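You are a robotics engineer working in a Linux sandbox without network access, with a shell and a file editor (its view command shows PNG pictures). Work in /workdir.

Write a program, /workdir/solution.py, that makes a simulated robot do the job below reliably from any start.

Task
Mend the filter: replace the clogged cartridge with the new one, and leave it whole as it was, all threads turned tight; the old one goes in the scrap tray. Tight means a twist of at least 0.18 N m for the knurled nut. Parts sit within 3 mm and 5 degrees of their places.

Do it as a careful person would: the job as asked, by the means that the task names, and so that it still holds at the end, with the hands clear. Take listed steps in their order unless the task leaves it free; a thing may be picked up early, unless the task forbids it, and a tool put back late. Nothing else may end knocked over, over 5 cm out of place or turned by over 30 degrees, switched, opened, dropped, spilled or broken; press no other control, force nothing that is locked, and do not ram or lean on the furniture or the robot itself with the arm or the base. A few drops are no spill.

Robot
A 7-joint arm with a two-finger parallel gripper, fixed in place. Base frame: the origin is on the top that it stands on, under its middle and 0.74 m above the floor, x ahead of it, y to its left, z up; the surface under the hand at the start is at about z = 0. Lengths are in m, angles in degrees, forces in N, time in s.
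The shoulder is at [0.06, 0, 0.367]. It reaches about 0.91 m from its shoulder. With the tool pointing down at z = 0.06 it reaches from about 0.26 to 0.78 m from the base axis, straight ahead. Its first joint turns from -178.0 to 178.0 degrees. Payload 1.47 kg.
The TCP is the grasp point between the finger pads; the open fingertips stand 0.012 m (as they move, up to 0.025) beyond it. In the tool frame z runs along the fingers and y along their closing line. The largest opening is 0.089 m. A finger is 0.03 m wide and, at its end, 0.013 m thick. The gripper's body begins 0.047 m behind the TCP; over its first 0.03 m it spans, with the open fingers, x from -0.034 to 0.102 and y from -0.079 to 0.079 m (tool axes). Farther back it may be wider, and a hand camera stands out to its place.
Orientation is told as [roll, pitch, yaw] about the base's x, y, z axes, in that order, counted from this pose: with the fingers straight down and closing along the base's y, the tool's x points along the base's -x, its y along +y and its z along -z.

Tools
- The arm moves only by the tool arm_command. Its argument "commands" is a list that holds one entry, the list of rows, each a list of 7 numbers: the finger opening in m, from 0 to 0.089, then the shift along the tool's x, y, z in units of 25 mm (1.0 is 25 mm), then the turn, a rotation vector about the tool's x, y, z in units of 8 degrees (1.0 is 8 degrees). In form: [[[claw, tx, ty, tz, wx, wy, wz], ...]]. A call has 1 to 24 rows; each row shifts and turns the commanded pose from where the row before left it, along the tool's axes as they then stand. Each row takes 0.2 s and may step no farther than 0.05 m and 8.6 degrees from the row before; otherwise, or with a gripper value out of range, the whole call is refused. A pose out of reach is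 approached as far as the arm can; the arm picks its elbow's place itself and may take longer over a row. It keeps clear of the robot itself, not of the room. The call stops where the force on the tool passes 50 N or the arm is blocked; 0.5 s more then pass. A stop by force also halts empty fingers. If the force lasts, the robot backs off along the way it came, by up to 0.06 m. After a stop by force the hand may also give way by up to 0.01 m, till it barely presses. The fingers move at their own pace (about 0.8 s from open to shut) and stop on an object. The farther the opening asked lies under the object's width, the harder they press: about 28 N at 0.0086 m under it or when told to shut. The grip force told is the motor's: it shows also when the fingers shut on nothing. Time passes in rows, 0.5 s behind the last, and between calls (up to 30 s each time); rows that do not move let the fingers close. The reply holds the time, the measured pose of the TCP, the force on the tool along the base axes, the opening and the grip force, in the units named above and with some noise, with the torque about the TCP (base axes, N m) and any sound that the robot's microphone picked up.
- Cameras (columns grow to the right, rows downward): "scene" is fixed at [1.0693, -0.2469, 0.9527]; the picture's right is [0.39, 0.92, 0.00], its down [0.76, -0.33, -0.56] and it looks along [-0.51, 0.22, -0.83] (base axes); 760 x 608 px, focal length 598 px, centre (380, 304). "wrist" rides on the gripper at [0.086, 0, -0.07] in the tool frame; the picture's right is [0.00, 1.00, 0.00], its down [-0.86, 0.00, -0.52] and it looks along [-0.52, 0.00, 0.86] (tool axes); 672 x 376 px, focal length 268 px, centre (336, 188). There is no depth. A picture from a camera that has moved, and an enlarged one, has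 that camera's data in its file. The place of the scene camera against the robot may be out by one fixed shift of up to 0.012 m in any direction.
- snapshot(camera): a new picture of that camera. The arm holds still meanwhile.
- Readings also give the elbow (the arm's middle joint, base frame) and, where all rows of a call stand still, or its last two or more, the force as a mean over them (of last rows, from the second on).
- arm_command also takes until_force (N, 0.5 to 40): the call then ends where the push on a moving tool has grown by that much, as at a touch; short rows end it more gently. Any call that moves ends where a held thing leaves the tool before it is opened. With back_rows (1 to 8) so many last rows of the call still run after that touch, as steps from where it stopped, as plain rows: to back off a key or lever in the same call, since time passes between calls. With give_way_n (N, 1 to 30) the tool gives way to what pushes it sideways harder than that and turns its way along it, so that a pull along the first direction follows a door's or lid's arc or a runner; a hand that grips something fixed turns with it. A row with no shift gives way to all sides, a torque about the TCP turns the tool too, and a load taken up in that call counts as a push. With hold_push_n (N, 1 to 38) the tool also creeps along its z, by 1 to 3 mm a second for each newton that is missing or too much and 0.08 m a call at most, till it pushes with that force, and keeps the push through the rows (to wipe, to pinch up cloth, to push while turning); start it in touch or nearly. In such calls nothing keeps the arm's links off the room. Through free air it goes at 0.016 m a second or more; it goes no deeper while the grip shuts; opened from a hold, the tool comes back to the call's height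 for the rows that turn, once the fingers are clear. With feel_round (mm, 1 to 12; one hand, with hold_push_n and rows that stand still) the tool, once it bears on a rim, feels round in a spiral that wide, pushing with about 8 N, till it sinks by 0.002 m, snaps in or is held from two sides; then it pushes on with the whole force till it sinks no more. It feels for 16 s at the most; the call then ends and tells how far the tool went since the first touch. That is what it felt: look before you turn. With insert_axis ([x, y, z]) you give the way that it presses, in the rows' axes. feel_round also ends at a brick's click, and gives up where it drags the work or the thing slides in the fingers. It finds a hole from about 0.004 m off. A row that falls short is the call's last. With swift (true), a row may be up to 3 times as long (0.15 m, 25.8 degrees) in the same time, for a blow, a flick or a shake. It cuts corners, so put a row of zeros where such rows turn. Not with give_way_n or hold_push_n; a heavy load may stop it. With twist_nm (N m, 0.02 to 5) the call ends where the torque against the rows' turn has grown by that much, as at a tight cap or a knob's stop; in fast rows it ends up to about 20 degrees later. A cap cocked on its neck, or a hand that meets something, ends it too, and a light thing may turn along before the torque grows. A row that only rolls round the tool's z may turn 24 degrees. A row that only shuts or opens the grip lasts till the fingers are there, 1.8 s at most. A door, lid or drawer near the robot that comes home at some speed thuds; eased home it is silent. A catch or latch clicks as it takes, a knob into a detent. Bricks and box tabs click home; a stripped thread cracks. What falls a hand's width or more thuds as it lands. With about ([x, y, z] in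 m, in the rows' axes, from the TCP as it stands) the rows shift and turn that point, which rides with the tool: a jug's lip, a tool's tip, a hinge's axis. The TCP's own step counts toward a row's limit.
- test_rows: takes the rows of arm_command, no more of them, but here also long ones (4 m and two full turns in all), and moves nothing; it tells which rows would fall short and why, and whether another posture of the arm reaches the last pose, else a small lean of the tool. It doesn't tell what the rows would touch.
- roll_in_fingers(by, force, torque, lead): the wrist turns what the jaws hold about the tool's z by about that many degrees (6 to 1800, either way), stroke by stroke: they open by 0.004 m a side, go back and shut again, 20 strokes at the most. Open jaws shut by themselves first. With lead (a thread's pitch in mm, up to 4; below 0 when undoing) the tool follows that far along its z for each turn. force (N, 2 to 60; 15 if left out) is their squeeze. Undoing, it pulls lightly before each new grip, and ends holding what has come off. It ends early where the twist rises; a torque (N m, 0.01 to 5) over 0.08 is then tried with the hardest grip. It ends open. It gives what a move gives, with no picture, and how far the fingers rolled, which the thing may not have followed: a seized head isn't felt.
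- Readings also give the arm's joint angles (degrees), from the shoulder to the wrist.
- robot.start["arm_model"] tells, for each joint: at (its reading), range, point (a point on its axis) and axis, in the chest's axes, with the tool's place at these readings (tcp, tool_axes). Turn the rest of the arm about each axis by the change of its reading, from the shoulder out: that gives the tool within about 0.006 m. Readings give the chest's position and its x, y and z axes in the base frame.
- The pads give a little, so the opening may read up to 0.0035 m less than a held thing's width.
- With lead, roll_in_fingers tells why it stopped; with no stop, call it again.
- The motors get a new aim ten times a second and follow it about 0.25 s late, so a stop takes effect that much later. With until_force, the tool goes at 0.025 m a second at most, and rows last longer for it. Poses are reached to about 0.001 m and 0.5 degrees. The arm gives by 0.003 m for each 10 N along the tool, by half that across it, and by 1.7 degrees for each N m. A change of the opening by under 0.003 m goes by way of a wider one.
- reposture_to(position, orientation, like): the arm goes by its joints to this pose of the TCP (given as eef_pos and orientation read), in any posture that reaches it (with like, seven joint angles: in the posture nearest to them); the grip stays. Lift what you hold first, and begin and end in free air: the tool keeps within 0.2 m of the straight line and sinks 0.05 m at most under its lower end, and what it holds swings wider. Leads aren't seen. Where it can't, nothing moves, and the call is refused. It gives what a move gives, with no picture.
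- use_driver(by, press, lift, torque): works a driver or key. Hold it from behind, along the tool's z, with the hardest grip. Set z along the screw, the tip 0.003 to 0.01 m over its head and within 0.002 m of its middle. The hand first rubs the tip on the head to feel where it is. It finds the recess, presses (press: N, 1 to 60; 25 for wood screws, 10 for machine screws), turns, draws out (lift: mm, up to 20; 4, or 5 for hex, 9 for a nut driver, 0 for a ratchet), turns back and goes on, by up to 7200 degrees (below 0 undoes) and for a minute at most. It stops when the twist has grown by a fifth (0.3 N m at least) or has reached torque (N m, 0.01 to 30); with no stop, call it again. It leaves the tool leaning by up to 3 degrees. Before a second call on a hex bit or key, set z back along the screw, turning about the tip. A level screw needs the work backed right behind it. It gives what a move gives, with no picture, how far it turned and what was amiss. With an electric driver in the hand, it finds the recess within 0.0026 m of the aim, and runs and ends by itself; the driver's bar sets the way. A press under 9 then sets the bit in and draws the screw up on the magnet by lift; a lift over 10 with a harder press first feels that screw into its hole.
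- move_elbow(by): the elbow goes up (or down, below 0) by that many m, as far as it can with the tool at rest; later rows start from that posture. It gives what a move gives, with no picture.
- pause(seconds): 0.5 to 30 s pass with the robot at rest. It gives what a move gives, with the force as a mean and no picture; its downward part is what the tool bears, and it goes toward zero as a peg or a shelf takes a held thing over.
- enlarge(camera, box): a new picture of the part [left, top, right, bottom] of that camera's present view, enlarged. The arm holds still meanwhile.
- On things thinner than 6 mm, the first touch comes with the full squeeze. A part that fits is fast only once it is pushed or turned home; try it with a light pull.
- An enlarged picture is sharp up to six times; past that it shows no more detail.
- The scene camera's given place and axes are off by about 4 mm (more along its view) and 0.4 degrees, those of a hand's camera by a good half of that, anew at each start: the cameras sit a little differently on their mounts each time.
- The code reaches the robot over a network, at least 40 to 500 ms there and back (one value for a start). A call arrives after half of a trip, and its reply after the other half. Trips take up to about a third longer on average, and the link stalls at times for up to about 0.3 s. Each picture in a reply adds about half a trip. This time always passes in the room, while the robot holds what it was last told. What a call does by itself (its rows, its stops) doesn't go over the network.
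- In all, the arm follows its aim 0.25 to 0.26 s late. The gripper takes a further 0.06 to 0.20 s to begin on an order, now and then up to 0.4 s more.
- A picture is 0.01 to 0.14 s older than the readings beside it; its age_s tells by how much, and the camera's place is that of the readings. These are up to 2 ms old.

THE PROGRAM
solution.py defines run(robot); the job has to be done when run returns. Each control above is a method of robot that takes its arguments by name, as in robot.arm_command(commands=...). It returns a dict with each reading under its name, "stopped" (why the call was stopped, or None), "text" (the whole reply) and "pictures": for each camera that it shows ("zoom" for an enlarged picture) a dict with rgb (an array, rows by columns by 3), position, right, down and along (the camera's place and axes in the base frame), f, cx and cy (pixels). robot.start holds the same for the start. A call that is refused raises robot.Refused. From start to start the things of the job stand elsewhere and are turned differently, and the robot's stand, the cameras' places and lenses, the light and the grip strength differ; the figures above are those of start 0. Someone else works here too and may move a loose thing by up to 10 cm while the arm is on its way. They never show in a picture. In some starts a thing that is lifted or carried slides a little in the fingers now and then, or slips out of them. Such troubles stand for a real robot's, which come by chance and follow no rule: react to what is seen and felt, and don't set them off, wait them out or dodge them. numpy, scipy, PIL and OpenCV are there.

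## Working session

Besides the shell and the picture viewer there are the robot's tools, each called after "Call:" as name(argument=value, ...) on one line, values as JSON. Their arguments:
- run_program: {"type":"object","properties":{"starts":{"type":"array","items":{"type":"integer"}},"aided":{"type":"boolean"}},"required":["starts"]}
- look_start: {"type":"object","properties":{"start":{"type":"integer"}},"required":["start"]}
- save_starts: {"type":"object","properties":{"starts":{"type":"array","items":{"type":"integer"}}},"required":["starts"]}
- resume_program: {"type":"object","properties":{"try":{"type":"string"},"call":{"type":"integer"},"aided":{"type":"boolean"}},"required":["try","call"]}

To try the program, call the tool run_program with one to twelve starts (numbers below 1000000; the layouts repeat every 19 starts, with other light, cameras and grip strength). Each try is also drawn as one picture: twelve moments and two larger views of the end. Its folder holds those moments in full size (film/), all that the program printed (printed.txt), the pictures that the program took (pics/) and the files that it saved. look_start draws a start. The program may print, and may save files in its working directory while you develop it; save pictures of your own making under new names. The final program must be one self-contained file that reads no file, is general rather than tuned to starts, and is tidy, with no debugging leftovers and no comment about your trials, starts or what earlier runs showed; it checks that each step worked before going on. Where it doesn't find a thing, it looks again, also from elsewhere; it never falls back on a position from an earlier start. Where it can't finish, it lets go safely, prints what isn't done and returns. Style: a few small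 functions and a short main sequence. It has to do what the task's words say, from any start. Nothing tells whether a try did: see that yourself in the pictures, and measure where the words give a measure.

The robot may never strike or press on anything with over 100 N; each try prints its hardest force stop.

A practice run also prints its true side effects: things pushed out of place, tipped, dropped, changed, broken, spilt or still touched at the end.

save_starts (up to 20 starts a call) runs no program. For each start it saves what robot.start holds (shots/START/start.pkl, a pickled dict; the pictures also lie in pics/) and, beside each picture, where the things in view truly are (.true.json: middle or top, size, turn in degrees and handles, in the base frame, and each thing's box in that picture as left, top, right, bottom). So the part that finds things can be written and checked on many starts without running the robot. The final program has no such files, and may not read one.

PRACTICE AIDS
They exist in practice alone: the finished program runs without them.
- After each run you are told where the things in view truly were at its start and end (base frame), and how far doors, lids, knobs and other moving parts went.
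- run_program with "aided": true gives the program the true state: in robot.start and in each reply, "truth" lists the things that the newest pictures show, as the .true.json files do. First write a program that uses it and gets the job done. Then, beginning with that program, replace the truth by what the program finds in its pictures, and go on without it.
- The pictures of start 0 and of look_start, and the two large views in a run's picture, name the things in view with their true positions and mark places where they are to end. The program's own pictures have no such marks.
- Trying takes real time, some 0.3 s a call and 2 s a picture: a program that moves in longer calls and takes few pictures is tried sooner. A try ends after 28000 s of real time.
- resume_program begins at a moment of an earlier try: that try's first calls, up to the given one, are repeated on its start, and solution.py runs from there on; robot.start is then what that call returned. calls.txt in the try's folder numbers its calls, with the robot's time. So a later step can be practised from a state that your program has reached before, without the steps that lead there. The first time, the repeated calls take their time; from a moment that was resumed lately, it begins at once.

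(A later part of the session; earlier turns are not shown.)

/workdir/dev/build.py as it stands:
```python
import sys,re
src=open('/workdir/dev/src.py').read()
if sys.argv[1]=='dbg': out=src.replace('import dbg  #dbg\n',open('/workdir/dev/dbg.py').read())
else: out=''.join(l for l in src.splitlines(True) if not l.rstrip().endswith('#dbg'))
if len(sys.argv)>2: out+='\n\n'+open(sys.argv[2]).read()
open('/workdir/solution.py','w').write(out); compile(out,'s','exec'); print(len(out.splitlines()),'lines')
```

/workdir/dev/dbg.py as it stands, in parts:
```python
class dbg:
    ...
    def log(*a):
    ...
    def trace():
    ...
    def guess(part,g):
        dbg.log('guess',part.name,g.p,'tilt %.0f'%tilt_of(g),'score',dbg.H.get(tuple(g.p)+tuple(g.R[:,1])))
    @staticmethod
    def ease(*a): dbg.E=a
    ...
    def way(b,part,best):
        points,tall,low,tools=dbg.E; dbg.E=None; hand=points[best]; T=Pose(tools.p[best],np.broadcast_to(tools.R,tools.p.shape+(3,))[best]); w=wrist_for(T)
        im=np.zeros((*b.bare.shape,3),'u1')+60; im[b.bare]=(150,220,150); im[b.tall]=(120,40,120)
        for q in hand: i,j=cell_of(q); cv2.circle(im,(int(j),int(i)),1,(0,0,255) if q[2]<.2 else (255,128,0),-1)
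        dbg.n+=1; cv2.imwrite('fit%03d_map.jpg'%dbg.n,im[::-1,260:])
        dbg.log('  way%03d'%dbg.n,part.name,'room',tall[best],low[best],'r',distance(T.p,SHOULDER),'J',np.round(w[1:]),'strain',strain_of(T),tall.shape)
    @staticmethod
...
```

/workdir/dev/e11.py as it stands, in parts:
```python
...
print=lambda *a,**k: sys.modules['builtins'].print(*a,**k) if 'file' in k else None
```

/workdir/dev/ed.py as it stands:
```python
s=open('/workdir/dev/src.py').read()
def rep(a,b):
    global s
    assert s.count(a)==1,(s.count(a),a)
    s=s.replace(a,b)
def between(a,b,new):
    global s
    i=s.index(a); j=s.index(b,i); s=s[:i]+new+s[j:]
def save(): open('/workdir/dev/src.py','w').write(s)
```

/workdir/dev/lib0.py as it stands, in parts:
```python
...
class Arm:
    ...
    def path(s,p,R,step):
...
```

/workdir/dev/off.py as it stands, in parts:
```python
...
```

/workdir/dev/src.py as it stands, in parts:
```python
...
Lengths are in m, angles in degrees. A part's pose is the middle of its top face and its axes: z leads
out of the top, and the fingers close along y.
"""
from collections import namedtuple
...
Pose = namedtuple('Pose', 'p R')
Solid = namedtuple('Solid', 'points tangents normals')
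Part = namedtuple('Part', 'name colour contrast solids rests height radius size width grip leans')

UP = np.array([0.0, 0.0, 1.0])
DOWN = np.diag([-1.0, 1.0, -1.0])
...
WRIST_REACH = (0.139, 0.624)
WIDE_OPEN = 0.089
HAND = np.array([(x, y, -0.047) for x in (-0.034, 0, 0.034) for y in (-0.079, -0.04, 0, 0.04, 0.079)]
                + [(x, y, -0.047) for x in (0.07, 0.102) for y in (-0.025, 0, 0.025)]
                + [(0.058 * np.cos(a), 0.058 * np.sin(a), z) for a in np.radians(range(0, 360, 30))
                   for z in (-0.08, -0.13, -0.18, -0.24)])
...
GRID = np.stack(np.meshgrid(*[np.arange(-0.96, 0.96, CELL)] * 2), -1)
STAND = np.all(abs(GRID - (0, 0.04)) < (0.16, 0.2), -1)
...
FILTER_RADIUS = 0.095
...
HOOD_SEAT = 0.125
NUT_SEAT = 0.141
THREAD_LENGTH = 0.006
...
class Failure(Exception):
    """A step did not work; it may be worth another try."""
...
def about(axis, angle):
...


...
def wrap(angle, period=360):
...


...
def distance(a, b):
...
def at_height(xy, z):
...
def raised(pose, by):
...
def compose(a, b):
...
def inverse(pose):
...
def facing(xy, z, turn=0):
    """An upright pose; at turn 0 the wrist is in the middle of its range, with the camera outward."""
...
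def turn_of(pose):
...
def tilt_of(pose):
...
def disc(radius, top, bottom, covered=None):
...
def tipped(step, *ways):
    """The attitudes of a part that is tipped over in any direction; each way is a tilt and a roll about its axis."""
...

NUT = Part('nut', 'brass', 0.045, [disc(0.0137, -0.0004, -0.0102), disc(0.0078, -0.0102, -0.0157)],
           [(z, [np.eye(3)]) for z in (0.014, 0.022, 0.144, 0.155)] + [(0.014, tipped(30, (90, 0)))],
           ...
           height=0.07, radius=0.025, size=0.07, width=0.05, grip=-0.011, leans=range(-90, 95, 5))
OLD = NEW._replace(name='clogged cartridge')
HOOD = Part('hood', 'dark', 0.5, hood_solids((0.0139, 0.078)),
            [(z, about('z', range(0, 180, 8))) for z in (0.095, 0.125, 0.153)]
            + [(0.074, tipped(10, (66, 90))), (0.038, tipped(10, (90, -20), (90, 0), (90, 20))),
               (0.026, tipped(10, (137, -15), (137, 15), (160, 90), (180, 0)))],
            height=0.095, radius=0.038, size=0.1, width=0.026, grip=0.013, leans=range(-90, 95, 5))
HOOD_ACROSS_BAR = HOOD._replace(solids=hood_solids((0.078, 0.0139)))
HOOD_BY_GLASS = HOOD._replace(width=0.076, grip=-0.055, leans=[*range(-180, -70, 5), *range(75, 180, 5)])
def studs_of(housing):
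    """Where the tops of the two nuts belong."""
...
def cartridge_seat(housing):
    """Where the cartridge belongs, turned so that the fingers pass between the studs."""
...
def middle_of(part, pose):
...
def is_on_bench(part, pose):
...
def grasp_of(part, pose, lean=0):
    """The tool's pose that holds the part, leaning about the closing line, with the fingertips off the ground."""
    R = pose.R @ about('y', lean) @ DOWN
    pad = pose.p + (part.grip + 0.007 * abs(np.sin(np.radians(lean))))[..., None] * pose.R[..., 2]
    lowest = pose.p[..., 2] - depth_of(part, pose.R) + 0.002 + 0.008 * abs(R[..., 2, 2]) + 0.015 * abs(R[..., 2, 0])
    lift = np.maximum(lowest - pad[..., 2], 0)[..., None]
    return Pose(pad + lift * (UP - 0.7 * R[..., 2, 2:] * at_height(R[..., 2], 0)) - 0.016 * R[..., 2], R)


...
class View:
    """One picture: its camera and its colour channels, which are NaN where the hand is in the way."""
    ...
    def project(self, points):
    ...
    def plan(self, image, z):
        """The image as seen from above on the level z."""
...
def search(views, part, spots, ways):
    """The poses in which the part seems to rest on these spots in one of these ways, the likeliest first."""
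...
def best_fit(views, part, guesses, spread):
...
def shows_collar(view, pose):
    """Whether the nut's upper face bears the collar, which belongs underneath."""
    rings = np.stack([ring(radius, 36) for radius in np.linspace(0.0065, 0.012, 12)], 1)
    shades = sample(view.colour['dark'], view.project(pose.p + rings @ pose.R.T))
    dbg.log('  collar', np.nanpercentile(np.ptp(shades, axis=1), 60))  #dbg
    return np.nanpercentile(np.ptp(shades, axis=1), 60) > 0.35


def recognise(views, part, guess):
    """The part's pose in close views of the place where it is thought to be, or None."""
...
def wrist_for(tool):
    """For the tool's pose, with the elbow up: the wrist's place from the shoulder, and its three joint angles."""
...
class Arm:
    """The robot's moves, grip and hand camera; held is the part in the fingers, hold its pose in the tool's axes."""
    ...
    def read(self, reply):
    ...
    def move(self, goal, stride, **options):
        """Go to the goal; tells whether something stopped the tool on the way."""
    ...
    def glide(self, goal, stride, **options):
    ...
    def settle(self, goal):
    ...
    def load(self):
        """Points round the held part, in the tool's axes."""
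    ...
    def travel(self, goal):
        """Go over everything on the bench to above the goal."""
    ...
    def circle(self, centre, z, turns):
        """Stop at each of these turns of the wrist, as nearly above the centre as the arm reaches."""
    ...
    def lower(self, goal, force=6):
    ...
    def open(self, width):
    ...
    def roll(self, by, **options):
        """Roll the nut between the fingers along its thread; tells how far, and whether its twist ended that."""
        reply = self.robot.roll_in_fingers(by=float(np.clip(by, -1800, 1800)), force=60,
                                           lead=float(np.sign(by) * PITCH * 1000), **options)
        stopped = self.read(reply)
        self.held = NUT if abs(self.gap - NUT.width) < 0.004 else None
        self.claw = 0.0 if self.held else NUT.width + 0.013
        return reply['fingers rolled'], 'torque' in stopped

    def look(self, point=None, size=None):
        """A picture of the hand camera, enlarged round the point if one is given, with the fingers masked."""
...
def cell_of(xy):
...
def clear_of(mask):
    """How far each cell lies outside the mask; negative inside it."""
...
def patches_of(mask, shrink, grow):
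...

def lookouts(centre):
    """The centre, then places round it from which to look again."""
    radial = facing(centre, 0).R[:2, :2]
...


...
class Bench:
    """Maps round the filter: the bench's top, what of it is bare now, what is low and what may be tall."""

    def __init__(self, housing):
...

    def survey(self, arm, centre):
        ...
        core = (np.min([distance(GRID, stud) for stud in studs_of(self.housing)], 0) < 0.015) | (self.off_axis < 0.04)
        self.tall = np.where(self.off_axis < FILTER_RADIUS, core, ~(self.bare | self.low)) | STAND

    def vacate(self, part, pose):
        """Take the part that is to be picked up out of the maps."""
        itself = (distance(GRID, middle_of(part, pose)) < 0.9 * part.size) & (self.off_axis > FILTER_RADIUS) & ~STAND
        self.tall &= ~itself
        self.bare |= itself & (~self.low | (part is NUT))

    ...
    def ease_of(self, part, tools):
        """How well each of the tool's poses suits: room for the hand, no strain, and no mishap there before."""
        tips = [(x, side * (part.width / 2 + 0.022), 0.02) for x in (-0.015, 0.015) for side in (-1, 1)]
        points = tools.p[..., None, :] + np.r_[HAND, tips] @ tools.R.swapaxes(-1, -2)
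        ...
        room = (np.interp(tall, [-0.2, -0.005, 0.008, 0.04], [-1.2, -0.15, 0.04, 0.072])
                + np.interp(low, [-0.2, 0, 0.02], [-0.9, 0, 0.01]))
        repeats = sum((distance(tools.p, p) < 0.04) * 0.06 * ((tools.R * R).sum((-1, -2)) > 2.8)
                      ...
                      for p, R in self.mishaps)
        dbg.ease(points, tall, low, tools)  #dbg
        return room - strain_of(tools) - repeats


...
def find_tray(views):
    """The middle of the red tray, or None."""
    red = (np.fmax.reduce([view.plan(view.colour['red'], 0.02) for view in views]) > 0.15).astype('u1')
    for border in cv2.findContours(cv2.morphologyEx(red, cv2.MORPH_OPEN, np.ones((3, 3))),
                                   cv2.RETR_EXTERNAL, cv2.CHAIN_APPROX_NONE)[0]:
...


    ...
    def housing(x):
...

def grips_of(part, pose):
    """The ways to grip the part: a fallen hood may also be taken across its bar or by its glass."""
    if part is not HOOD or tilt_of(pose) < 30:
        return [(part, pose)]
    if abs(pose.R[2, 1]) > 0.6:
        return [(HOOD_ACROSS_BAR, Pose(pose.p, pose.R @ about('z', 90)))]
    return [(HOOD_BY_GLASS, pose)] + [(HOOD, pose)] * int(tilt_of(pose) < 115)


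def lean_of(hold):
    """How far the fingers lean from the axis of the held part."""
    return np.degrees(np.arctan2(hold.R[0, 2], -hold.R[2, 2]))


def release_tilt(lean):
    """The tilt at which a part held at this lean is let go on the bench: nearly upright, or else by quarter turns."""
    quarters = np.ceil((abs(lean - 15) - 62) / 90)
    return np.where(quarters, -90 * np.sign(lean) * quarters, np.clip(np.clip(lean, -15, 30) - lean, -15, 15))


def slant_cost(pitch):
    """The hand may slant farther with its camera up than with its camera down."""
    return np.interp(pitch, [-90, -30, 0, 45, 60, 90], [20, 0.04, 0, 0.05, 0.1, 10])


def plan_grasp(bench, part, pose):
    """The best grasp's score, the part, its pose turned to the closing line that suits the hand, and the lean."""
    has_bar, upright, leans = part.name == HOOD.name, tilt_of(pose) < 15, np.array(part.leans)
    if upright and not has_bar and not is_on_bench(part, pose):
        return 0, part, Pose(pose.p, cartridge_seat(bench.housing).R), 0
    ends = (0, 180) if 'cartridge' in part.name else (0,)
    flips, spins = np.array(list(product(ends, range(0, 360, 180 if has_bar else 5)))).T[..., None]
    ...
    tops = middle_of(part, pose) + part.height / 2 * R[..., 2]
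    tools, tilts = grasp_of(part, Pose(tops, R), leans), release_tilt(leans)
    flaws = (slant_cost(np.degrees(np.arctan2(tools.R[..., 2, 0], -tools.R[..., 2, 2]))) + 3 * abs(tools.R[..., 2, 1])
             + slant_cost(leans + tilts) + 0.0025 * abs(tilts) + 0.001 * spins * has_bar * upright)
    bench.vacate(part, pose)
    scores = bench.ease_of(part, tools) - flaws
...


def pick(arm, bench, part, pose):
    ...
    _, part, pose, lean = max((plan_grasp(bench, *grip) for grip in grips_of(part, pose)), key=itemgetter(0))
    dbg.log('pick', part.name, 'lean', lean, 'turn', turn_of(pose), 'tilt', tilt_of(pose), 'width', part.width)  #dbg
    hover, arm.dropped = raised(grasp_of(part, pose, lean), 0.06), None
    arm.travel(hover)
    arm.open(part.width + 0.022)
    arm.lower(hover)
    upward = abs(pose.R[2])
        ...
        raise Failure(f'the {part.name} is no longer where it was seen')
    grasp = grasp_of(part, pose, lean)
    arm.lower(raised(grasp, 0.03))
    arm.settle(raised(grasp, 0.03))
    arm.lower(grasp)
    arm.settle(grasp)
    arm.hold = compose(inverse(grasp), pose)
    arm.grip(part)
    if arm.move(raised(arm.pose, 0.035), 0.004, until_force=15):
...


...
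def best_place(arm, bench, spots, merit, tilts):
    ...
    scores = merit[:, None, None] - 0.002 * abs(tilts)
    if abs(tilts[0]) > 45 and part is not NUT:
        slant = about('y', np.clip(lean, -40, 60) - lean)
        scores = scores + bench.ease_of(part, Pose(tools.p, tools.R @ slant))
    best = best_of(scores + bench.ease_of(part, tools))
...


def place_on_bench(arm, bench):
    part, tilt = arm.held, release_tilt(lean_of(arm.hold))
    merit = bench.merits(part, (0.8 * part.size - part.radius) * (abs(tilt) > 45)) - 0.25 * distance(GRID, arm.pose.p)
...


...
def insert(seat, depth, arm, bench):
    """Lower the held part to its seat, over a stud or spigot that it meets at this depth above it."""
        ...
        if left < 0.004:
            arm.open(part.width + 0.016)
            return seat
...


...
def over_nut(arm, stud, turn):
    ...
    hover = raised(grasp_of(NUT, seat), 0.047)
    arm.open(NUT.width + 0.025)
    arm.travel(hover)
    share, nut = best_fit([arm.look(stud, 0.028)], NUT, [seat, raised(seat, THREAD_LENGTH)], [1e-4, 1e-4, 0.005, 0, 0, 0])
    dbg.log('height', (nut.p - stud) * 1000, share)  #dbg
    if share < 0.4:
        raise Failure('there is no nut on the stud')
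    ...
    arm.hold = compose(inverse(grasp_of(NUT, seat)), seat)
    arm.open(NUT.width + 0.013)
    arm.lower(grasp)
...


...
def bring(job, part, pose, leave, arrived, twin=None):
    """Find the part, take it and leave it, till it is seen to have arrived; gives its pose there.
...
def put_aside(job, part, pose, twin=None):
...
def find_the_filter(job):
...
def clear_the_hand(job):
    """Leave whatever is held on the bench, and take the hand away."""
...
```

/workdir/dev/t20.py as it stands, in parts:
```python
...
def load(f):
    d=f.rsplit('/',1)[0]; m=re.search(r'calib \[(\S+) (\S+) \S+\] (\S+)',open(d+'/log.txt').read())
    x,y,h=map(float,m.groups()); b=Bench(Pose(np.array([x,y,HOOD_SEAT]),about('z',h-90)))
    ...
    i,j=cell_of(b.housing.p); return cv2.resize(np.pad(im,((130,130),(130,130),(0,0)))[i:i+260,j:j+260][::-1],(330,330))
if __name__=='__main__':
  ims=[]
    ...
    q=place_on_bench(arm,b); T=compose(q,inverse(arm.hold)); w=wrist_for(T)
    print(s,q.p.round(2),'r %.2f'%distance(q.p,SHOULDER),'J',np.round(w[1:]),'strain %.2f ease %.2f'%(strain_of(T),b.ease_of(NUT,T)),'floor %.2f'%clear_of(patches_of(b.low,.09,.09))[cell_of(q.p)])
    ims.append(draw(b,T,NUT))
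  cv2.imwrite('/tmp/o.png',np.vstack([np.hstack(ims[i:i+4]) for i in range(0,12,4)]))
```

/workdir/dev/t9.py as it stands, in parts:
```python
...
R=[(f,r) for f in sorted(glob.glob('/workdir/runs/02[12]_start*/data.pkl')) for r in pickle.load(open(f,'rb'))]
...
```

```bash
cd /workdir; python3 - <<'E'
import sys
sys.path.insert(0,'dev')
from ed import *
rep("""Part = namedtuple('Part', 'name colour contrast solids rests height radius size width grip leans')
""","""Part = namedtuple('Part', 'name colour contrast solids rests height radius size width grip leans rocks offset',
                  defaults=[(15, 0), Pose(np.zeros(3), np.eye(3))])
""")
rep("""out of the top, and the fingers close along y.
""","""out of the top, and the fingers close along y. A grasp's lean is the angle between the fingers and that z.
""")
rep("""HAND = np.array([(x, y, -0.047) for x in (-0.034, 0, 0.034) for y in (-0.079, -0.04, 0, 0.04, 0.079)]""",
    """HAND = np.array([(x, y, -0.047) for x in (-0.034, 0, 0.034) for y in np.linspace(-0.079, 0.079, 7)]""")
between("NUT = Part(","OLD = NEW","""# rests: the heights and attitudes in which a part may be found; rocks: from how far it falls back
# to standing upright, and to lying; offset: how the hand is moved from the plain grasp.
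NUT = Part('nut', 'brass', 0.045, [disc(0.0137, -0.0004, -0.0102), disc(0.0078, -0.0102, -0.0157)],
           [(z, [np.eye(3)]) for z in (0.014, 0.022, 0.144, 0.155)] + [(0.014, tipped(30, (90, 0)))],
           height=0.016, radius=0.014, size=0.035, width=0.028, grip=-0.004, leans=range(-180, 180, 5), rocks=(55, 12))
NUT_BY_EDGE = NUT._replace(leans=(0, 90, -90, 180), offset=Pose(np.array([0.009, 0, 0]), np.eye(3)))
NUT_BY_FACES = NUT._replace(width=0.016, grip=-0.015, leans=(90, -90), rocks=(0, 0),
                            offset=Pose(np.zeros(3), about('z', 90)))
NEW = Part('new cartridge', 'dark', 0.5, [disc(0.0249, 0, -0.008, -0.008), disc(0.0249, -0.062, -0.07, -0.062)],
           [(z, [np.eye(3)]) for z in (0.072, 0.104)]
           + [(0.026, tipped(12, (90, 0))), (0.054, tipped(20, (62, 0), (90, 0)))],
           height=0.07, radius=0.025, size=0.07, width=0.05, grip=-0.011, leans=range(-90, 95, 5))
""")
rep("""    return Pose(pad + lift * (UP - 0.7 * R[..., 2, 2:] * at_height(R[..., 2], 0)) - 0.016 * R[..., 2], R)
""","""    pad = pad + lift * (UP - 0.7 * R[..., 2, 2:] * at_height(R[..., 2], 0))
    return compose(Pose(pad - 0.016 * R[..., 2], R), part.offset)
""")
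rep("""    dbg.log('  collar', np.nanpercentile(np.ptp(shades, axis=1), 60))  #dbg
    return np.nanpercentile(np.ptp(shades, axis=1), 60) > 0.35
""","""    steps = np.ptp(shades, axis=1)
    return np.sum(steps > 0.35) > 0.4 * np.isfinite(steps).sum()
""")
rep("""        self.tall = np.where(self.off_axis < FILTER_RADIUS, core, ~(self.bare | self.low)) | STAND
""","""        self.tall = np.where(self.off_axis < FILTER_RADIUS, core, ~(self.bare | self.low)) | STAND
        hose_and_tray = patches_of(seen_in(self.views, 'red', 0.15) | seen_in(self.views, 'blue', 0.22), 0.003, 0.003)
        self.rims = abs(clear_of(patches_of(hose_and_tray, -0.018, -0.018)) + 0.006) < 0.007
""")
rep("""def lookouts(centre):""",'''def seen_in(views, colour, least):
    """The cells on which some view shows a low thing of this colour."""
    return np.any([view.plan(view.colour[colour], 0.02) > least for view in views], 0)


def lookouts(centre):''')
rep("""    red = (np.fmax.reduce([view.plan(view.colour['red'], 0.02) for view in views]) > 0.15).astype('u1')
""","""    red = seen_in(views, 'red', 0.15).astype('u1')
""")
rep('''"""Maps round the filter: the bench's top, what of it is bare now, what is low and what may be tall."""''',
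    '''"""Maps round the filter: the bench's top, what of it is bare now, what is low, the rims, and what may be tall."""''')
rep("(~self.low | (part is NUT))","(~self.low | (part.name == NUT.name))")
between("        tips = [(x, side","        room = ","""        fingers = [(x, side * (part.width / 2 + out), z) for x in (-0.015, 0, 0.015) for side in (-1, 1)
                   for out, z in ((0.011, 0.022), (0.024, 0.022), (0.028, 0), (0.04, -0.025))]
        points = tools.p[..., None, :] + np.r_[HAND, fingers] @ tools.R.swapaxes(-1, -2)
        cells = cell_of(points)
        tall, rims, low = (np.where(points[..., 2] < level, clear_of(mask)[cells], 1).min(-1)
                           for mask, level in ((self.tall, 0.2), (self.rims, 0.035), (~self.bare, 0.045)))
""")
rep("""                + np.interp(low, [-0.2, 0, 0.02], [-0.9, 0, 0.01]))""",
    """                + np.interp(rims, [-0.006, 0.006, 0.02], [-0.3, -0.02, 0])
                + np.interp(low, [-0.2, 0, 0.02], [-0.9, 0, 0.01]))""")
rep("dbg.ease(points, tall, low, tools)","dbg.ease(points, tall, rims, low, tools)")
between("def grips_of(","def slant_cost(",'''def grips_of(part, pose):
    """The ways to grip the part; a nut in a tight spot and a fallen hood have some of their own."""
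    if part is NUT:
        return [(NUT, pose), (NUT_BY_EDGE, pose), (NUT_BY_FACES, pose)]
    if part is not HOOD or tilt_of(pose) < 30:
        return [(part, pose)]
    if abs(pose.R[2, 1]) > 0.6:
        return [(HOOD_ACROSS_BAR, Pose(pose.p, pose.R @ about('z', 90)))]
    return [(HOOD_BY_GLASS, pose)] + [(HOOD, pose)] * int(tilt_of(pose) < 115)


def lean_of(hold):
    """How far the fingers lean from the axis of the held part."""
    return np.degrees(np.arctan2(-hold.R[2, 0], -hold.R[2, 2]))


def quarters_for(part, lean):
    """By how many quarter turns from upright a part held at this lean comes to rest when it is put on the bench."""
    return np.ceil((abs(lean - 15) - 62) / 90) * (abs(lean - 15) > 47 + part.rocks[0])


def release_tilt(part, lean):
    """The tilt at which a part held at this lean is let go, so that the hand need not slant too far."""
    quarters = quarters_for(part, lean)
    rest, most = -90 * np.sign(lean) * quarters, np.where(quarters, part.rocks[1], part.rocks[0])
    return rest + np.clip(np.clip(lean + rest, -15, 30) - lean - rest, -most, most)


''')
rep("""    if upright and not has_bar and not is_on_bench(part, pose):
        return 0, part, Pose(pose.p, cartridge_seat(bench.housing).R), 0
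""","""    if upright and not is_on_bench(part, pose):
        return 0, part, Pose(pose.p, pose.R if has_bar else cartridge_seat(bench.housing).R), 0
""")
between("    tools, tilts = grasp_of(part, Pose(tops, R), leans)","    bench.vacate(part, pose)","""    tools = grasp_of(part, Pose(tops, R), leans)
    flaws = (slant_cost(np.degrees(np.arctan2(tools.R[..., 2, 0], -tools.R[..., 2, 2]))) + 3 * abs(tools.R[..., 2, 1])
             + slant_cost(leans + release_tilt(part, leans)) + 0.225 * quarters_for(part, leans)
             + 0.001 * spins * has_bar * upright + 8 * np.linalg.norm(part.offset.p))
""")
rep("""    arm.lower(grasp)
    arm.settle(grasp)
    arm.hold = compose(inverse(grasp), pose)
""","""    if arm.move(grasp, 0.005, until_force=6):
        dbg.log('MET shallow', grasp.p, arm.pose.p)  #dbg
        if arm.pose.p[2] > grasp.p[2] + 0.007:
            raise Failure(f'the fingers do not get down to the {part.name}')
        grasp = raised(arm.pose, 0.002)
    arm.settle(grasp)
    arm.hold = compose(inverse(grasp), pose)
""")
rep("""    if abs(tilts[0]) > 45 and part is not NUT:
        slant = about('y', np.clip(lean, -40, 60) - lean)
""","""    if abs(tilts[0]) > 60 and part is not NUT_BY_FACES:
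        slant = about('y', np.clip(lean, -25 - part.rocks[0], 45 + part.rocks[0]) - lean)
""")
rep("release_tilt(lean_of(arm.hold))","release_tilt(arm.held, lean_of(arm.hold))")
rep("""    share, nut = best_fit([arm.look(stud, 0.028)], NUT, [seat, raised(seat, THREAD_LENGTH)], [1e-4, 1e-4, 0.005, 0, 0, 0])
""","""    share, nut = best_fit([arm.look(stud, 0.028)], NUT, [seat, raised(seat, THREAD_LENGTH)],
                          [1e-4, 1e-4, 0.005, 0, 0, 0])
""")
rep("dbg.log('pick', part.name, 'lean', lean, 'turn', turn_of(pose), 'tilt', tilt_of(pose), 'width', part.width)","dbg.log('pick', part.name, 'EDGE' * (part is NUT_BY_EDGE) + 'FACES' * (part is NUT_BY_FACES), 'lean', lean, 'turn', turn_of(pose), 'tilt', tilt_of(pose), 'width', part.width)")
save()
d=open('dev/dbg.py').read()
d=d.replace("points,tall,low,tools=dbg.E","points,tall,rims,low,tools=dbg.E").replace("im[b.tall]=(120,40,120)\n","im[b.tall]=(120,40,120); im[b.rims]=(0,200,255)\n").replace("'room',tall[best],low[best]","'room',tall[best],rims[best],low[best]")
open('dev/dbg.py','w').write(d)
E
cat dev/kin.py | head -12; cat dev/pio.py; cat runs/038_start108/pics/145_wrist.json | head -c 900
```

```text
import sys,pickle; sys.path.insert(0,'/workdir/dev')
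from off import *
M=pickle.load(open('/workdir/shots/0/start.pkl','rb'))['arm_model']
AT=np.array(M['at']); PT=np.array(M['point'])+[0,0,.367]; AX=np.array(M['axis']); AX/=np.linalg.norm(AX,axis=1)[:,None]
T0=Pose(np.array(M['tcp'])+[0,0,.367],np.array(M['tool_axes']).T); RG=np.array(M['range'])
def fk(q):
    T=Pose(np.zeros(3),np.eye(3)); pts=[]
    for a,p,d in zip(AX,PT,q-AT):
        pts.append(T.p+T.R@p); R=turned(a*d); T=compose(T,Pose(p-R@p,R))
    return compose(T,T0),pts
def ik(goal,q):
    def f(x):
import json,pickle,numpy as np,glob,os
from PIL import Image
def load(f):
    f=f.replace('.png','').replace('.json','')
    d=json.load(open(f+'.json'))
    d={k:(np.array(v) if isinstance(v,list) else v) for k,v in d.items()}
    d['rgb']=np.array(Image.open(f+'.png').convert('RGB')); return d
def shot(s):
    st=pickle.load(open(f'/workdir/shots/{s}/start.pkl','rb'))
    T={}
    for th in json.load(open(f'/workdir/shots/{s}/pics/000_scene.true.json'))['things']: T.setdefault(th['name'],[]).append(th)
    return st,T
def proj(p,P):
    d=np.array(P)-p['position']; z=d@p['along']
    return np.stack([p['cx']+p['f']*(d@p['right'])/z,p['cy']+p['f']*(d@p['down'])/z],-1)cat: runs/038_start108/pics/145_wrist.json: No such file or directory
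```

```bash
cd /workdir; python3 - <<'E'
import sys
sys.path.insert(0,'dev')
from ed import *
rep("""width grip leans rocks offset',
                  defaults=[(15, 0), Pose(np.zeros(3), np.eye(3))])""","""width grip leans rocks aside twist',
                  defaults=[(15, 0), 0, 0])""")
rep("""# to standing upright, and to lying; offset: how the hand is moved from the plain grasp.""",
    """# to standing upright, and to lying; aside and twist: how the hand is shifted and rolled from the plain grasp.""")
rep("offset=Pose(np.array([0.009, 0, 0]), np.eye(3)))","aside=0.009)")
rep("""rocks=(0, 0),
                            offset=Pose(np.zeros(3), about('z', 90)))""","rocks=(0, 0), twist=90)")
rep("""    R = pose.R @ about('y', lean) @ DOWN
""","""    R = pose.R @ about('y', lean) @ DOWN @ about('z', part.twist)
""")
rep("""    pad = pad + lift * (UP - 0.7 * R[..., 2, 2:] * at_height(R[..., 2], 0))
    return compose(Pose(pad - 0.016 * R[..., 2], R), part.offset)
""","""    return Pose(pad + lift * (UP - 0.7 * R[..., 2, 2:] * at_height(R[..., 2], 0)) + R @ [part.aside, 0, -0.016], R)
""")
rep("8 * np.linalg.norm(part.offset.p)","8 * part.aside")
save()
E
cat dev/off.py; ls runs/038_start108/pics | tail -30 | tr '\n' ' '; cat runs/038_start108/pics/004_wrist.json
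```

```text
import sys,types,glob,json,re,numpy as np
sys.path.insert(0,'/workdir/dev')
class _D(types.ModuleType):
    def __getattr__(s,k):
        if k.startswith('__'): raise AttributeError
        return lambda *a,**kw: (print(*a) if k=='log' and _D.v else None)
_D.v=False
sys.modules['dbg']=_D('dbg')
import pio
from src import *
import src
def pics(d,kind='wrist'): return sorted(glob.glob(f'{d}/pics/*_{kind}.png'),key=lambda f:int(f.split('/')[-1].split('_')[0]))
def surveys(d):
    """triples of survey pictures"""
    fs=[f for f in pics(d) if json.load(open(f[:-3]+'json'))['position'][2]>0.41 and not f.split('/')[-1].startswith('000')]
    return [fs[i:i+3] for i in range(0,len(fs)-2,3)]
120_zoom.json 120_zoom.png 122_zoom.json 122_zoom.png 125_wrist.json 125_wrist.png 127_wrist.json 127_wrist.png 130_wrist.json 130_wrist.png 136_zoom.json 136_zoom.png 151_scene.json 151_scene.png 152_wrist.json 152_wrist.png 160_zoom.json 160_zoom.png 162_zoom.json 162_zoom.png 164_zoom.json 164_zoom.png 168_wrist.json 168_wrist.png 170_wrist.json 170_wrist.png 172_wrist.json 172_wrist.png 179_zoom.json 179_zoom.png {"position": [0.5252, 0.2599, 0.4318], "right": [0.9657, 0.2596, -0.0048], "down": [0.2238, -0.8233, 0.5217], "along": [0.1315, -0.5048, -0.8532], "f": 268.1, "cx": 336.0, "cy": 188.0, "age_s": 0.095}
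```

```bash
cd /workdir; cat > dev/t21.py <<'E'
import sys,re,glob,pickle; sys.path.insert(0,'/workdir/dev')
from off import *
from types import SimpleNamespace as NS
def setup(d):
    L=open(d+'/log.txt').read()
    m=re.search(r'calib \[(\S+) (\S+) \S+\] (\S+) mount \[([^]]*)\] \[([^]]*)\]',L)
    x,y,h=map(float,m.groups()[:3]); mount=np.r_[np.array(m[4].split(),float)/1000,np.array(m[5].split(),float)]
    fs=sorted(glob.glob(d+'/pics/*.png'),key=lambda f:int(f.split('/')[-1].split('_')[0]))
    white=View(pio.load([f for f in fs if 'wrist' in f][1])).white
    p0=pio.load(d+'/pics/000_wrist.png'); st=pickle.load(open('shots/0/start.pkl','rb'))
    eye=Arm(NS(start=st)).eye
    def view(f):
        pic=pio.load(f); a=Arm(NS(start=st,snapshot=lambda camera:{'pictures':{'wrist':pic}})); a.white,a.mount=white,mount
        a.pose=compose(View(pic,white).told,inverse(eye)); return a.look()
    return L,fs,Bench(Pose(np.array([x,y,HOOD_SEAT]),about('z',h-90))),view
def draw(b,tool,part,c):
    im=np.zeros((*b.bare.shape,3),'u1')+60; im[b.bare]=(150,220,150); im[b.tall]=(120,40,120); im[b.rims]=(0,200,255)
    i,j=cell_of(c); im=cv2.resize(np.pad(im,((60,60),(60,60),(0,0)))[i:i+120,j:j+120],(360,360),interpolation=cv2.INTER_NEAREST)
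    px=lambda q: tuple(int(v) for v in (q[:2]-GRID[i,j])/.001+181)
    F=[(x,s*(part.width/2+o),z) for x in (-.015,0,.015) for s in (-1,1) for o,z in ((.011,.022),(.024,.022))]
    for q in tool.p+HAND@tool.R.T: cv2.circle(im,px(q),2,(0,0,255) if q[2]<.2 else (255,128,0),-1)
    for q in tool.p+F@tool.R.T: cv2.circle(im,px(q),2,(255,0,0),-1)
    cv2.circle(im,px(c),14,(0,0,0),1); return im[::-1].copy()
def cases(d):
    L,fs,b,view=setup(d); kinds=''.join(f.split('_')[-1][0] for f in fs)
    found=[np.array(m.split(),float) for m in re.findall(r'found nut \[([^]]*)\]',L)]
    seen=[]
    for m in re.finditer('zzzwwwz',kinds):
        k=m.start(); Z=[view(f) for f in fs[k:k+3]]
        c=[p for p in found if p[2]<.05 and all(0<v.project(p)[0]<v.rgb.shape[1] and 0<v.project(p)[1]<v.rgb.shape[0] for v in Z)]
        if not c or any(distance(c[0],s)<.02 for s in seen): continue
        pose=recognise(Z,NUT,Pose(at_height(c[0],.016),np.eye(3)))
        if pose is None: continue
        seen.append(c[0]); src.look_round=lambda arm,centre: [view(f) for f in fs[k+3:k+6]]
        b.survey(None,None); yield b,pose
if __name__=='__main__':
  ims=[]
  for d in sys.argv[1:]:
    for n,(b,pose) in enumerate(cases(d)):
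        if n>2: break
        plans=[plan_grasp(b,*g) for g in grips_of(NUT,pose)]; s,part,q,lean=max(plans,key=itemgetter(0))
        name='EDGE' if part is NUT_BY_EDGE else 'FACES' if part is NUT_BY_FACES else ''
        T=grasp_of(part,q,lean); arm=NS(held=part,hold=compose(inverse(T),q),pose=T); w=place_on_bench(arm,b); W=compose(w,inverse(arm.hold))
        print(d[-3:],middle_of(NUT,pose).round(3),'tilt %.0f'%tilt_of(pose),name,lean,[round(p[0],2) for p in plans],'J',np.round(wrist_for(T)[1:]),'-> %.2f m'%distance(w.p,q.p),'tilt %.0f'%tilt_of(w),'ease %.2f'%b.ease_of(part,W),np.round(wrist_for(W)[1:]))
        im=draw(b,T,part,middle_of(NUT,pose)); cv2.putText(im,'%s t%.0f %s %d'%(d[-3:],tilt_of(pose),name,lean),(4,16),0,.55,(255,255,255),2)
        if tilt_of(pose)>10 or s<.03: ims.append(im)
  ims+=[ims[0]*0]*(-len(ims)%5); cv2.imwrite('/tmp/o.png',np.vstack([np.hstack(ims[i:i+5]) for i in range(0,len(ims),5)]))
E
time python3 dev/t21.py runs/038_start{100,101,102,103,104,105,107,108,109,111}
```

```text
100 [0.48  0.468 0.009] tilt 0  0 [np.float64(0.06), np.float64(-0.0), np.float64(-4.03)] J [ 0. 40. 12.] -> 0.02 m tilt 0 ease 0.08 [  0.  43. -10.]
100 [0.516 0.482 0.009] tilt 0  0 [np.float64(0.08), np.float64(0.01), np.float64(-3.43)] J [ 0. 47.  0.] -> 0.00 m tilt 0 ease 0.08 [ 0. 46. -0.]
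101 [0.539 0.288 0.008] tilt 0  0 [np.float64(0.05), np.float64(-0.02), np.float64(-3.6)] J [ 0. 30.  6.] -> 0.03 m tilt 0 ease 0.05 [  0.  33. -10.]
101 [0.489 0.501 0.015] tilt 90  -85 [np.float64(-0.24), np.float64(-0.34), np.float64(-0.41)] J [   0.   49. -103.] -> 0.28 m tilt 55 ease 0.02 [19. 55. 18.]
102 [ 0.4   -0.517  0.009] tilt 0  0 [np.float64(0.02), np.float64(-0.05), np.float64(-3.94)] J [  0.  39. -73.] -> 0.03 m tilt 0 ease 0.06 [ 0. 37. 50.]
102 [ 0.324 -0.526  0.017] tilt 180  150 [np.float64(-0.66), np.float64(-0.89), np.float64(-4.24)] J [-33.  58. -47.] -> 0.16 m tilt 102 ease -0.36 [ 134.   23. -152.]
103 [0.227 0.456 0.008] tilt 0  0 [np.float64(0.07), np.float64(-0.0), np.float64(-4.54)] J [  0.  20. -13.] -> 0.01 m tilt 0 ease 0.07 [  0.  20. -30.]
103 [0.376 0.58  0.015] tilt 90 FACES -90 [np.float64(-0.28), np.float64(-0.54), np.float64(-0.18)] J [  0.  50. -59.] -> 0.17 m tilt 90 ease 0.07 [ 0. 26. 50.]
104 [0.408 0.037 0.008] tilt 0  0 [np.float64(0.08), np.float64(-0.0), np.float64(-3.63)] J [  0.   4. -10.] -> 0.00 m tilt 0 ease 0.08 [  0.   4. -10.]
104 [0.71  0.106 0.015] tilt 90  105 [np.float64(-0.16), np.float64(-0.44), np.float64(-0.18)] J [ 15.  22. -44.] -> 0.05 m tilt 55 ease -0.10 [ 141.   28. -159.]
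104 [0.721 0.069 0.014] tilt 90  90 [np.float64(-0.08), np.float64(-0.15), np.float64(-0.19)] J [  0.  50. -10.] -> 0.05 m tilt 55 ease -0.00 [-54.  44. 121.]
105 [0.192 0.36  0.008] tilt 0  0 [np.float64(0.07), np.float64(-0.01), np.float64(-3.53)] J [  0.   8. -17.] -> 0.02 m tilt 0 ease 0.07 [  0.   9. -20.]
105 [0.246 0.322 0.015] tilt 90 FACES -90 [np.float64(-0.75), np.float64(-0.83), np.float64(-0.63)] J [  0.   7. -27.] -> 0.08 m tilt 90 ease 0.08 [  0.   8. -20.]
107 [0.336 0.504 0.008] tilt 0  0 [np.float64(0.08), np.float64(0.01), np.float64(-3.97)] J [ 0. 32.  1.] -> 0.00 m tilt 0 ease 0.08 [ 0. 32. -0.]
107 [0.352 0.525 0.008] tilt 0  0 [np.float64(0.07), np.float64(0.01), np.float64(-3.72)] J [ 0. 36. 61.] -> 0.05 m tilt 0 ease 0.08 [  0.  29. -30.]
107 [0.281 0.547 0.008] tilt 180  150 [np.float64(-0.45), np.float64(-0.53), np.float64(-13.48)] J [19. 77. 32.] -> 0.06 m tilt 102 ease 0.03 [  49.   70. -136.]
108 [ 0.552 -0.     0.009] tilt 0  0 [np.float64(0.07), np.float64(-0.0), np.float64(-3.23)] J [ 0. 21. 59.] -> 0.00 m tilt 0 ease 0.07 [ 0. 21. 60.]
109 [ 0.395 -0.133  0.009] tilt 0  0 [np.float64(0.07), np.float64(-0.01), np.float64(-3.69)] J [ 0.  6. 59.] -> 0.00 m tilt 0 ease 0.07 [ 0.  6. 60.]
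109 [ 0.328 -0.197  0.016] tilt 90  -80 [np.float64(-0.47), np.float64(-0.6), np.float64(-0.65)] J [  0. -16.  26.] -> 0.18 m tilt 55 ease 0.08 [ 0. 65. -0.]
111 [ 0.097 -0.551  0.009] tilt 0  0 [np.float64(0.06), np.float64(-0.01), np.float64(-3.69)] J [ 0. 29. -2.] -> 0.03 m tilt 0 ease 0.08 [ 0. 32.  0.]
111 [ 0.112 -0.421  0.009] tilt 180  150 [np.float64(-0.61), np.float64(-0.83), np.float64(-3.93)] J [-32.  48. -25.] -> 0.17 m tilt 102 ease 0.02 [  43.   77. -139.]
real	1m51.529s
user	1m40.471s
sys	0m2.852s
```

View /tmp/o.png

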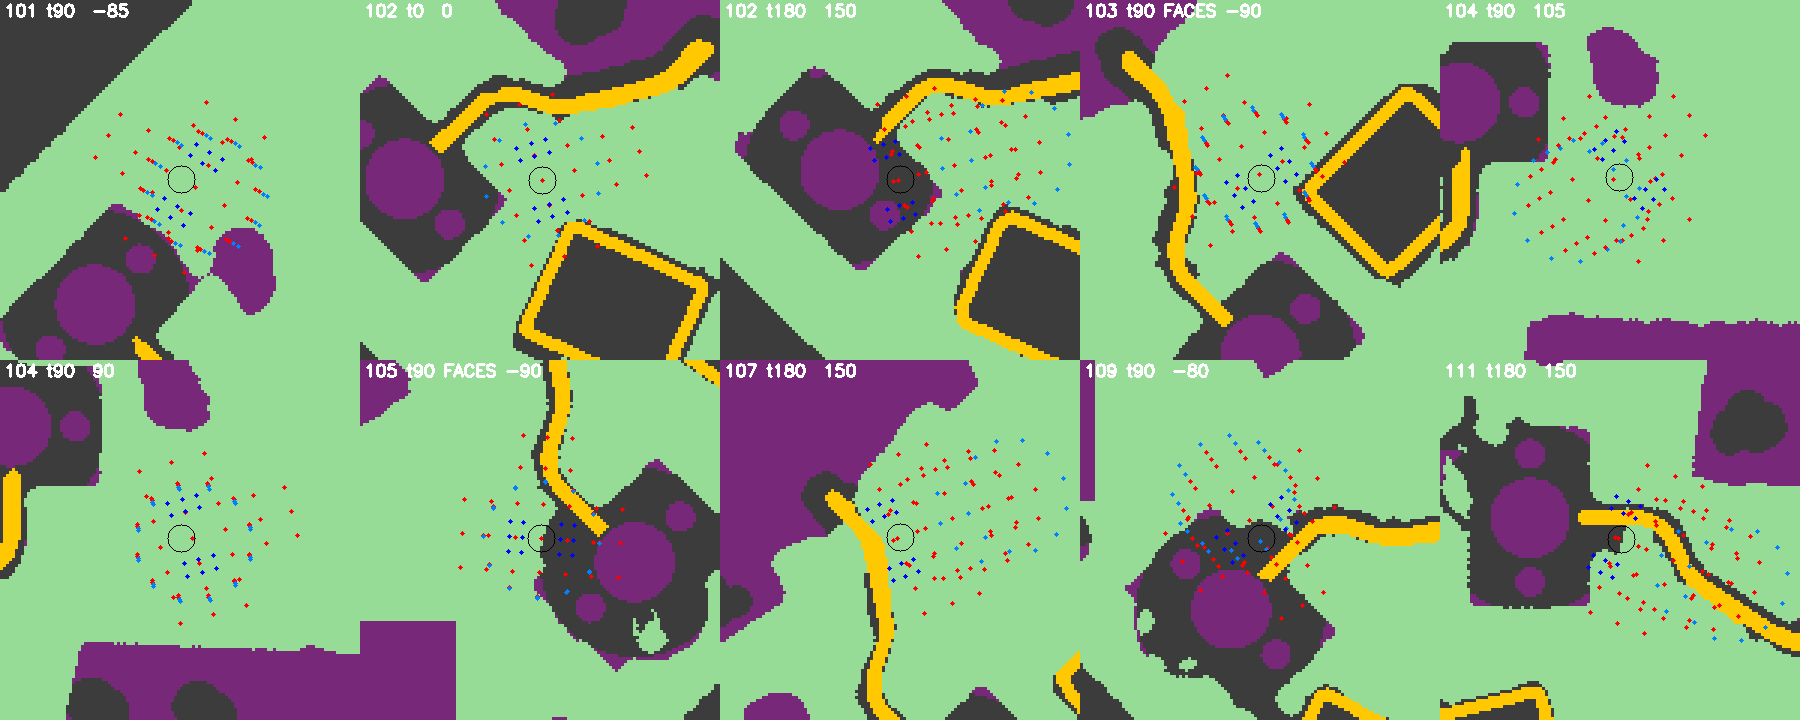

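```bash
cd /workdir; python3 - <<'E'
import sys
sys.path.insert(0,'dev')
from ed import *
rep("WIDE_OPEN = 0.089\n","WIDE_OPEN = 0.089\nPLAY = 0.014\n")
rep("((0.011, 0.022), (0.024, 0.022), (0.028, 0), (0.04, -0.025))","((0.007, 0.022), (0.02, 0.022), (0.025, 0), (0.038, -0.025))")
rep("(self.rims, 0.035)","(self.rims, 0.045)")
rep("""    arm.travel(hover)
    arm.open(part.width + 0.022)
""","""    arm.travel(hover)
    arm.open(part.width + 2 * PLAY)
""")
rep("""    grasp = grasp_of(part, pose, lean)
    arm.lower(raised(grasp, 0.03))
""","""    grasp = grasp_of(part, pose, lean)
    arm.open(part.width + PLAY)
    arm.lower(raised(grasp, 0.03))
""")
rep("""        arm.open(part.width + 0.022)
        raise""","""        arm.open(part.width + PLAY)
        raise""")
rep("""                arm.open(part.width + 0.022)
""","""                arm.open(part.width + PLAY)
""")
rep("arm.open(part.width + 0.016)","arm.open(part.width + PLAY)")
rep("arm.open(NUT.width + 0.025)","arm.open(NUT.width + 2 * PLAY)")
rep("arm.open(NUT.width + 0.013)","arm.open(NUT.width + PLAY)")
rep("else NUT.width + 0.013","else NUT.width + PLAY")
save()
E
cat > dev/e11.py <<'E'
def run(robot):
    robot=dbg.wrap(robot); job=SimpleNamespace(arm=Arm(robot)); arm=job.arm
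    find_the_filter(job); bench=job.bench
    studs=studs_of(job.housing); k=int(job.housing.p[0]*1000)%2; twin=facing(studs[1-k],NUT_SEAT)
    rng=np.random.default_rng(int(job.housing.p[1]*1e5)%1000); flips=0; state={}
    def drop(arm,bench):
        W=NUT.width; arm.glide(raised(arm.pose,.03),.01)
        a=rng.random()*6.28; d=np.array([np.cos(a),np.sin(a),0])*.006; r=[*(d@arm.pose.R/.025).tolist(),0,float(rng.choice([-1,1])),0]
        at=Pose(at_height(arm.pose.p,.016),np.eye(3))
        arm.read(robot.arm_command(commands=[[[0 if i<1 else W+.001,*r] for i in range(3)]+[[W+.001]+[0]*6]*3])); arm.held=None; arm.open(W+.02)
        robot.pause(seconds=2)
        T=robot.snapshot(camera='scene').get('truth',[])+robot.snapshot(camera='wrist').get('truth',[])
        state['st']=set((tuple(t['centre']),t['tilt']) for t in T if 'nut' in t['name'] and t['centre'][2]<.1); state['t']=dbg.last['time']
        dbg.log('DROPPED',state['st']); return at
    try:
        pose=put_aside(job,NUT,facing(studs[k],NUT_SEAT),twin)
        for n in range(6):
            state.clear(); bench.mishaps.clear()
            pose=bring(job,NUT,pose,lambda a,b: (park if state else drop)(a,b),lambda p: state and tilt_of(p)<5 and p.p[2]<.02 and distance(p.p,job.housing.p)>.11,twin)
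            sys.stdout.write('%s %.0f s; '%([s[1] for s in state['st']],dbg.last['time']-state['t']))
            flips+=dbg.last['time']-state['t']>90
            if flips>=2: break
    except (Failure,Lost,robot.Refused) as e:
        dbg.trace(); dbg.log('FAILED',e); sys.stdout.write('%s FAILED %s\n'%(state.get('st'),e))
    clear_the_hand(job)
import sys
print=lambda *a,**k: sys.modules['builtins'].print(*a,**k) if 'file' in k else None
E
python3 dev/build.py dbg dev/e11.py
```

```text
1320 lines
```

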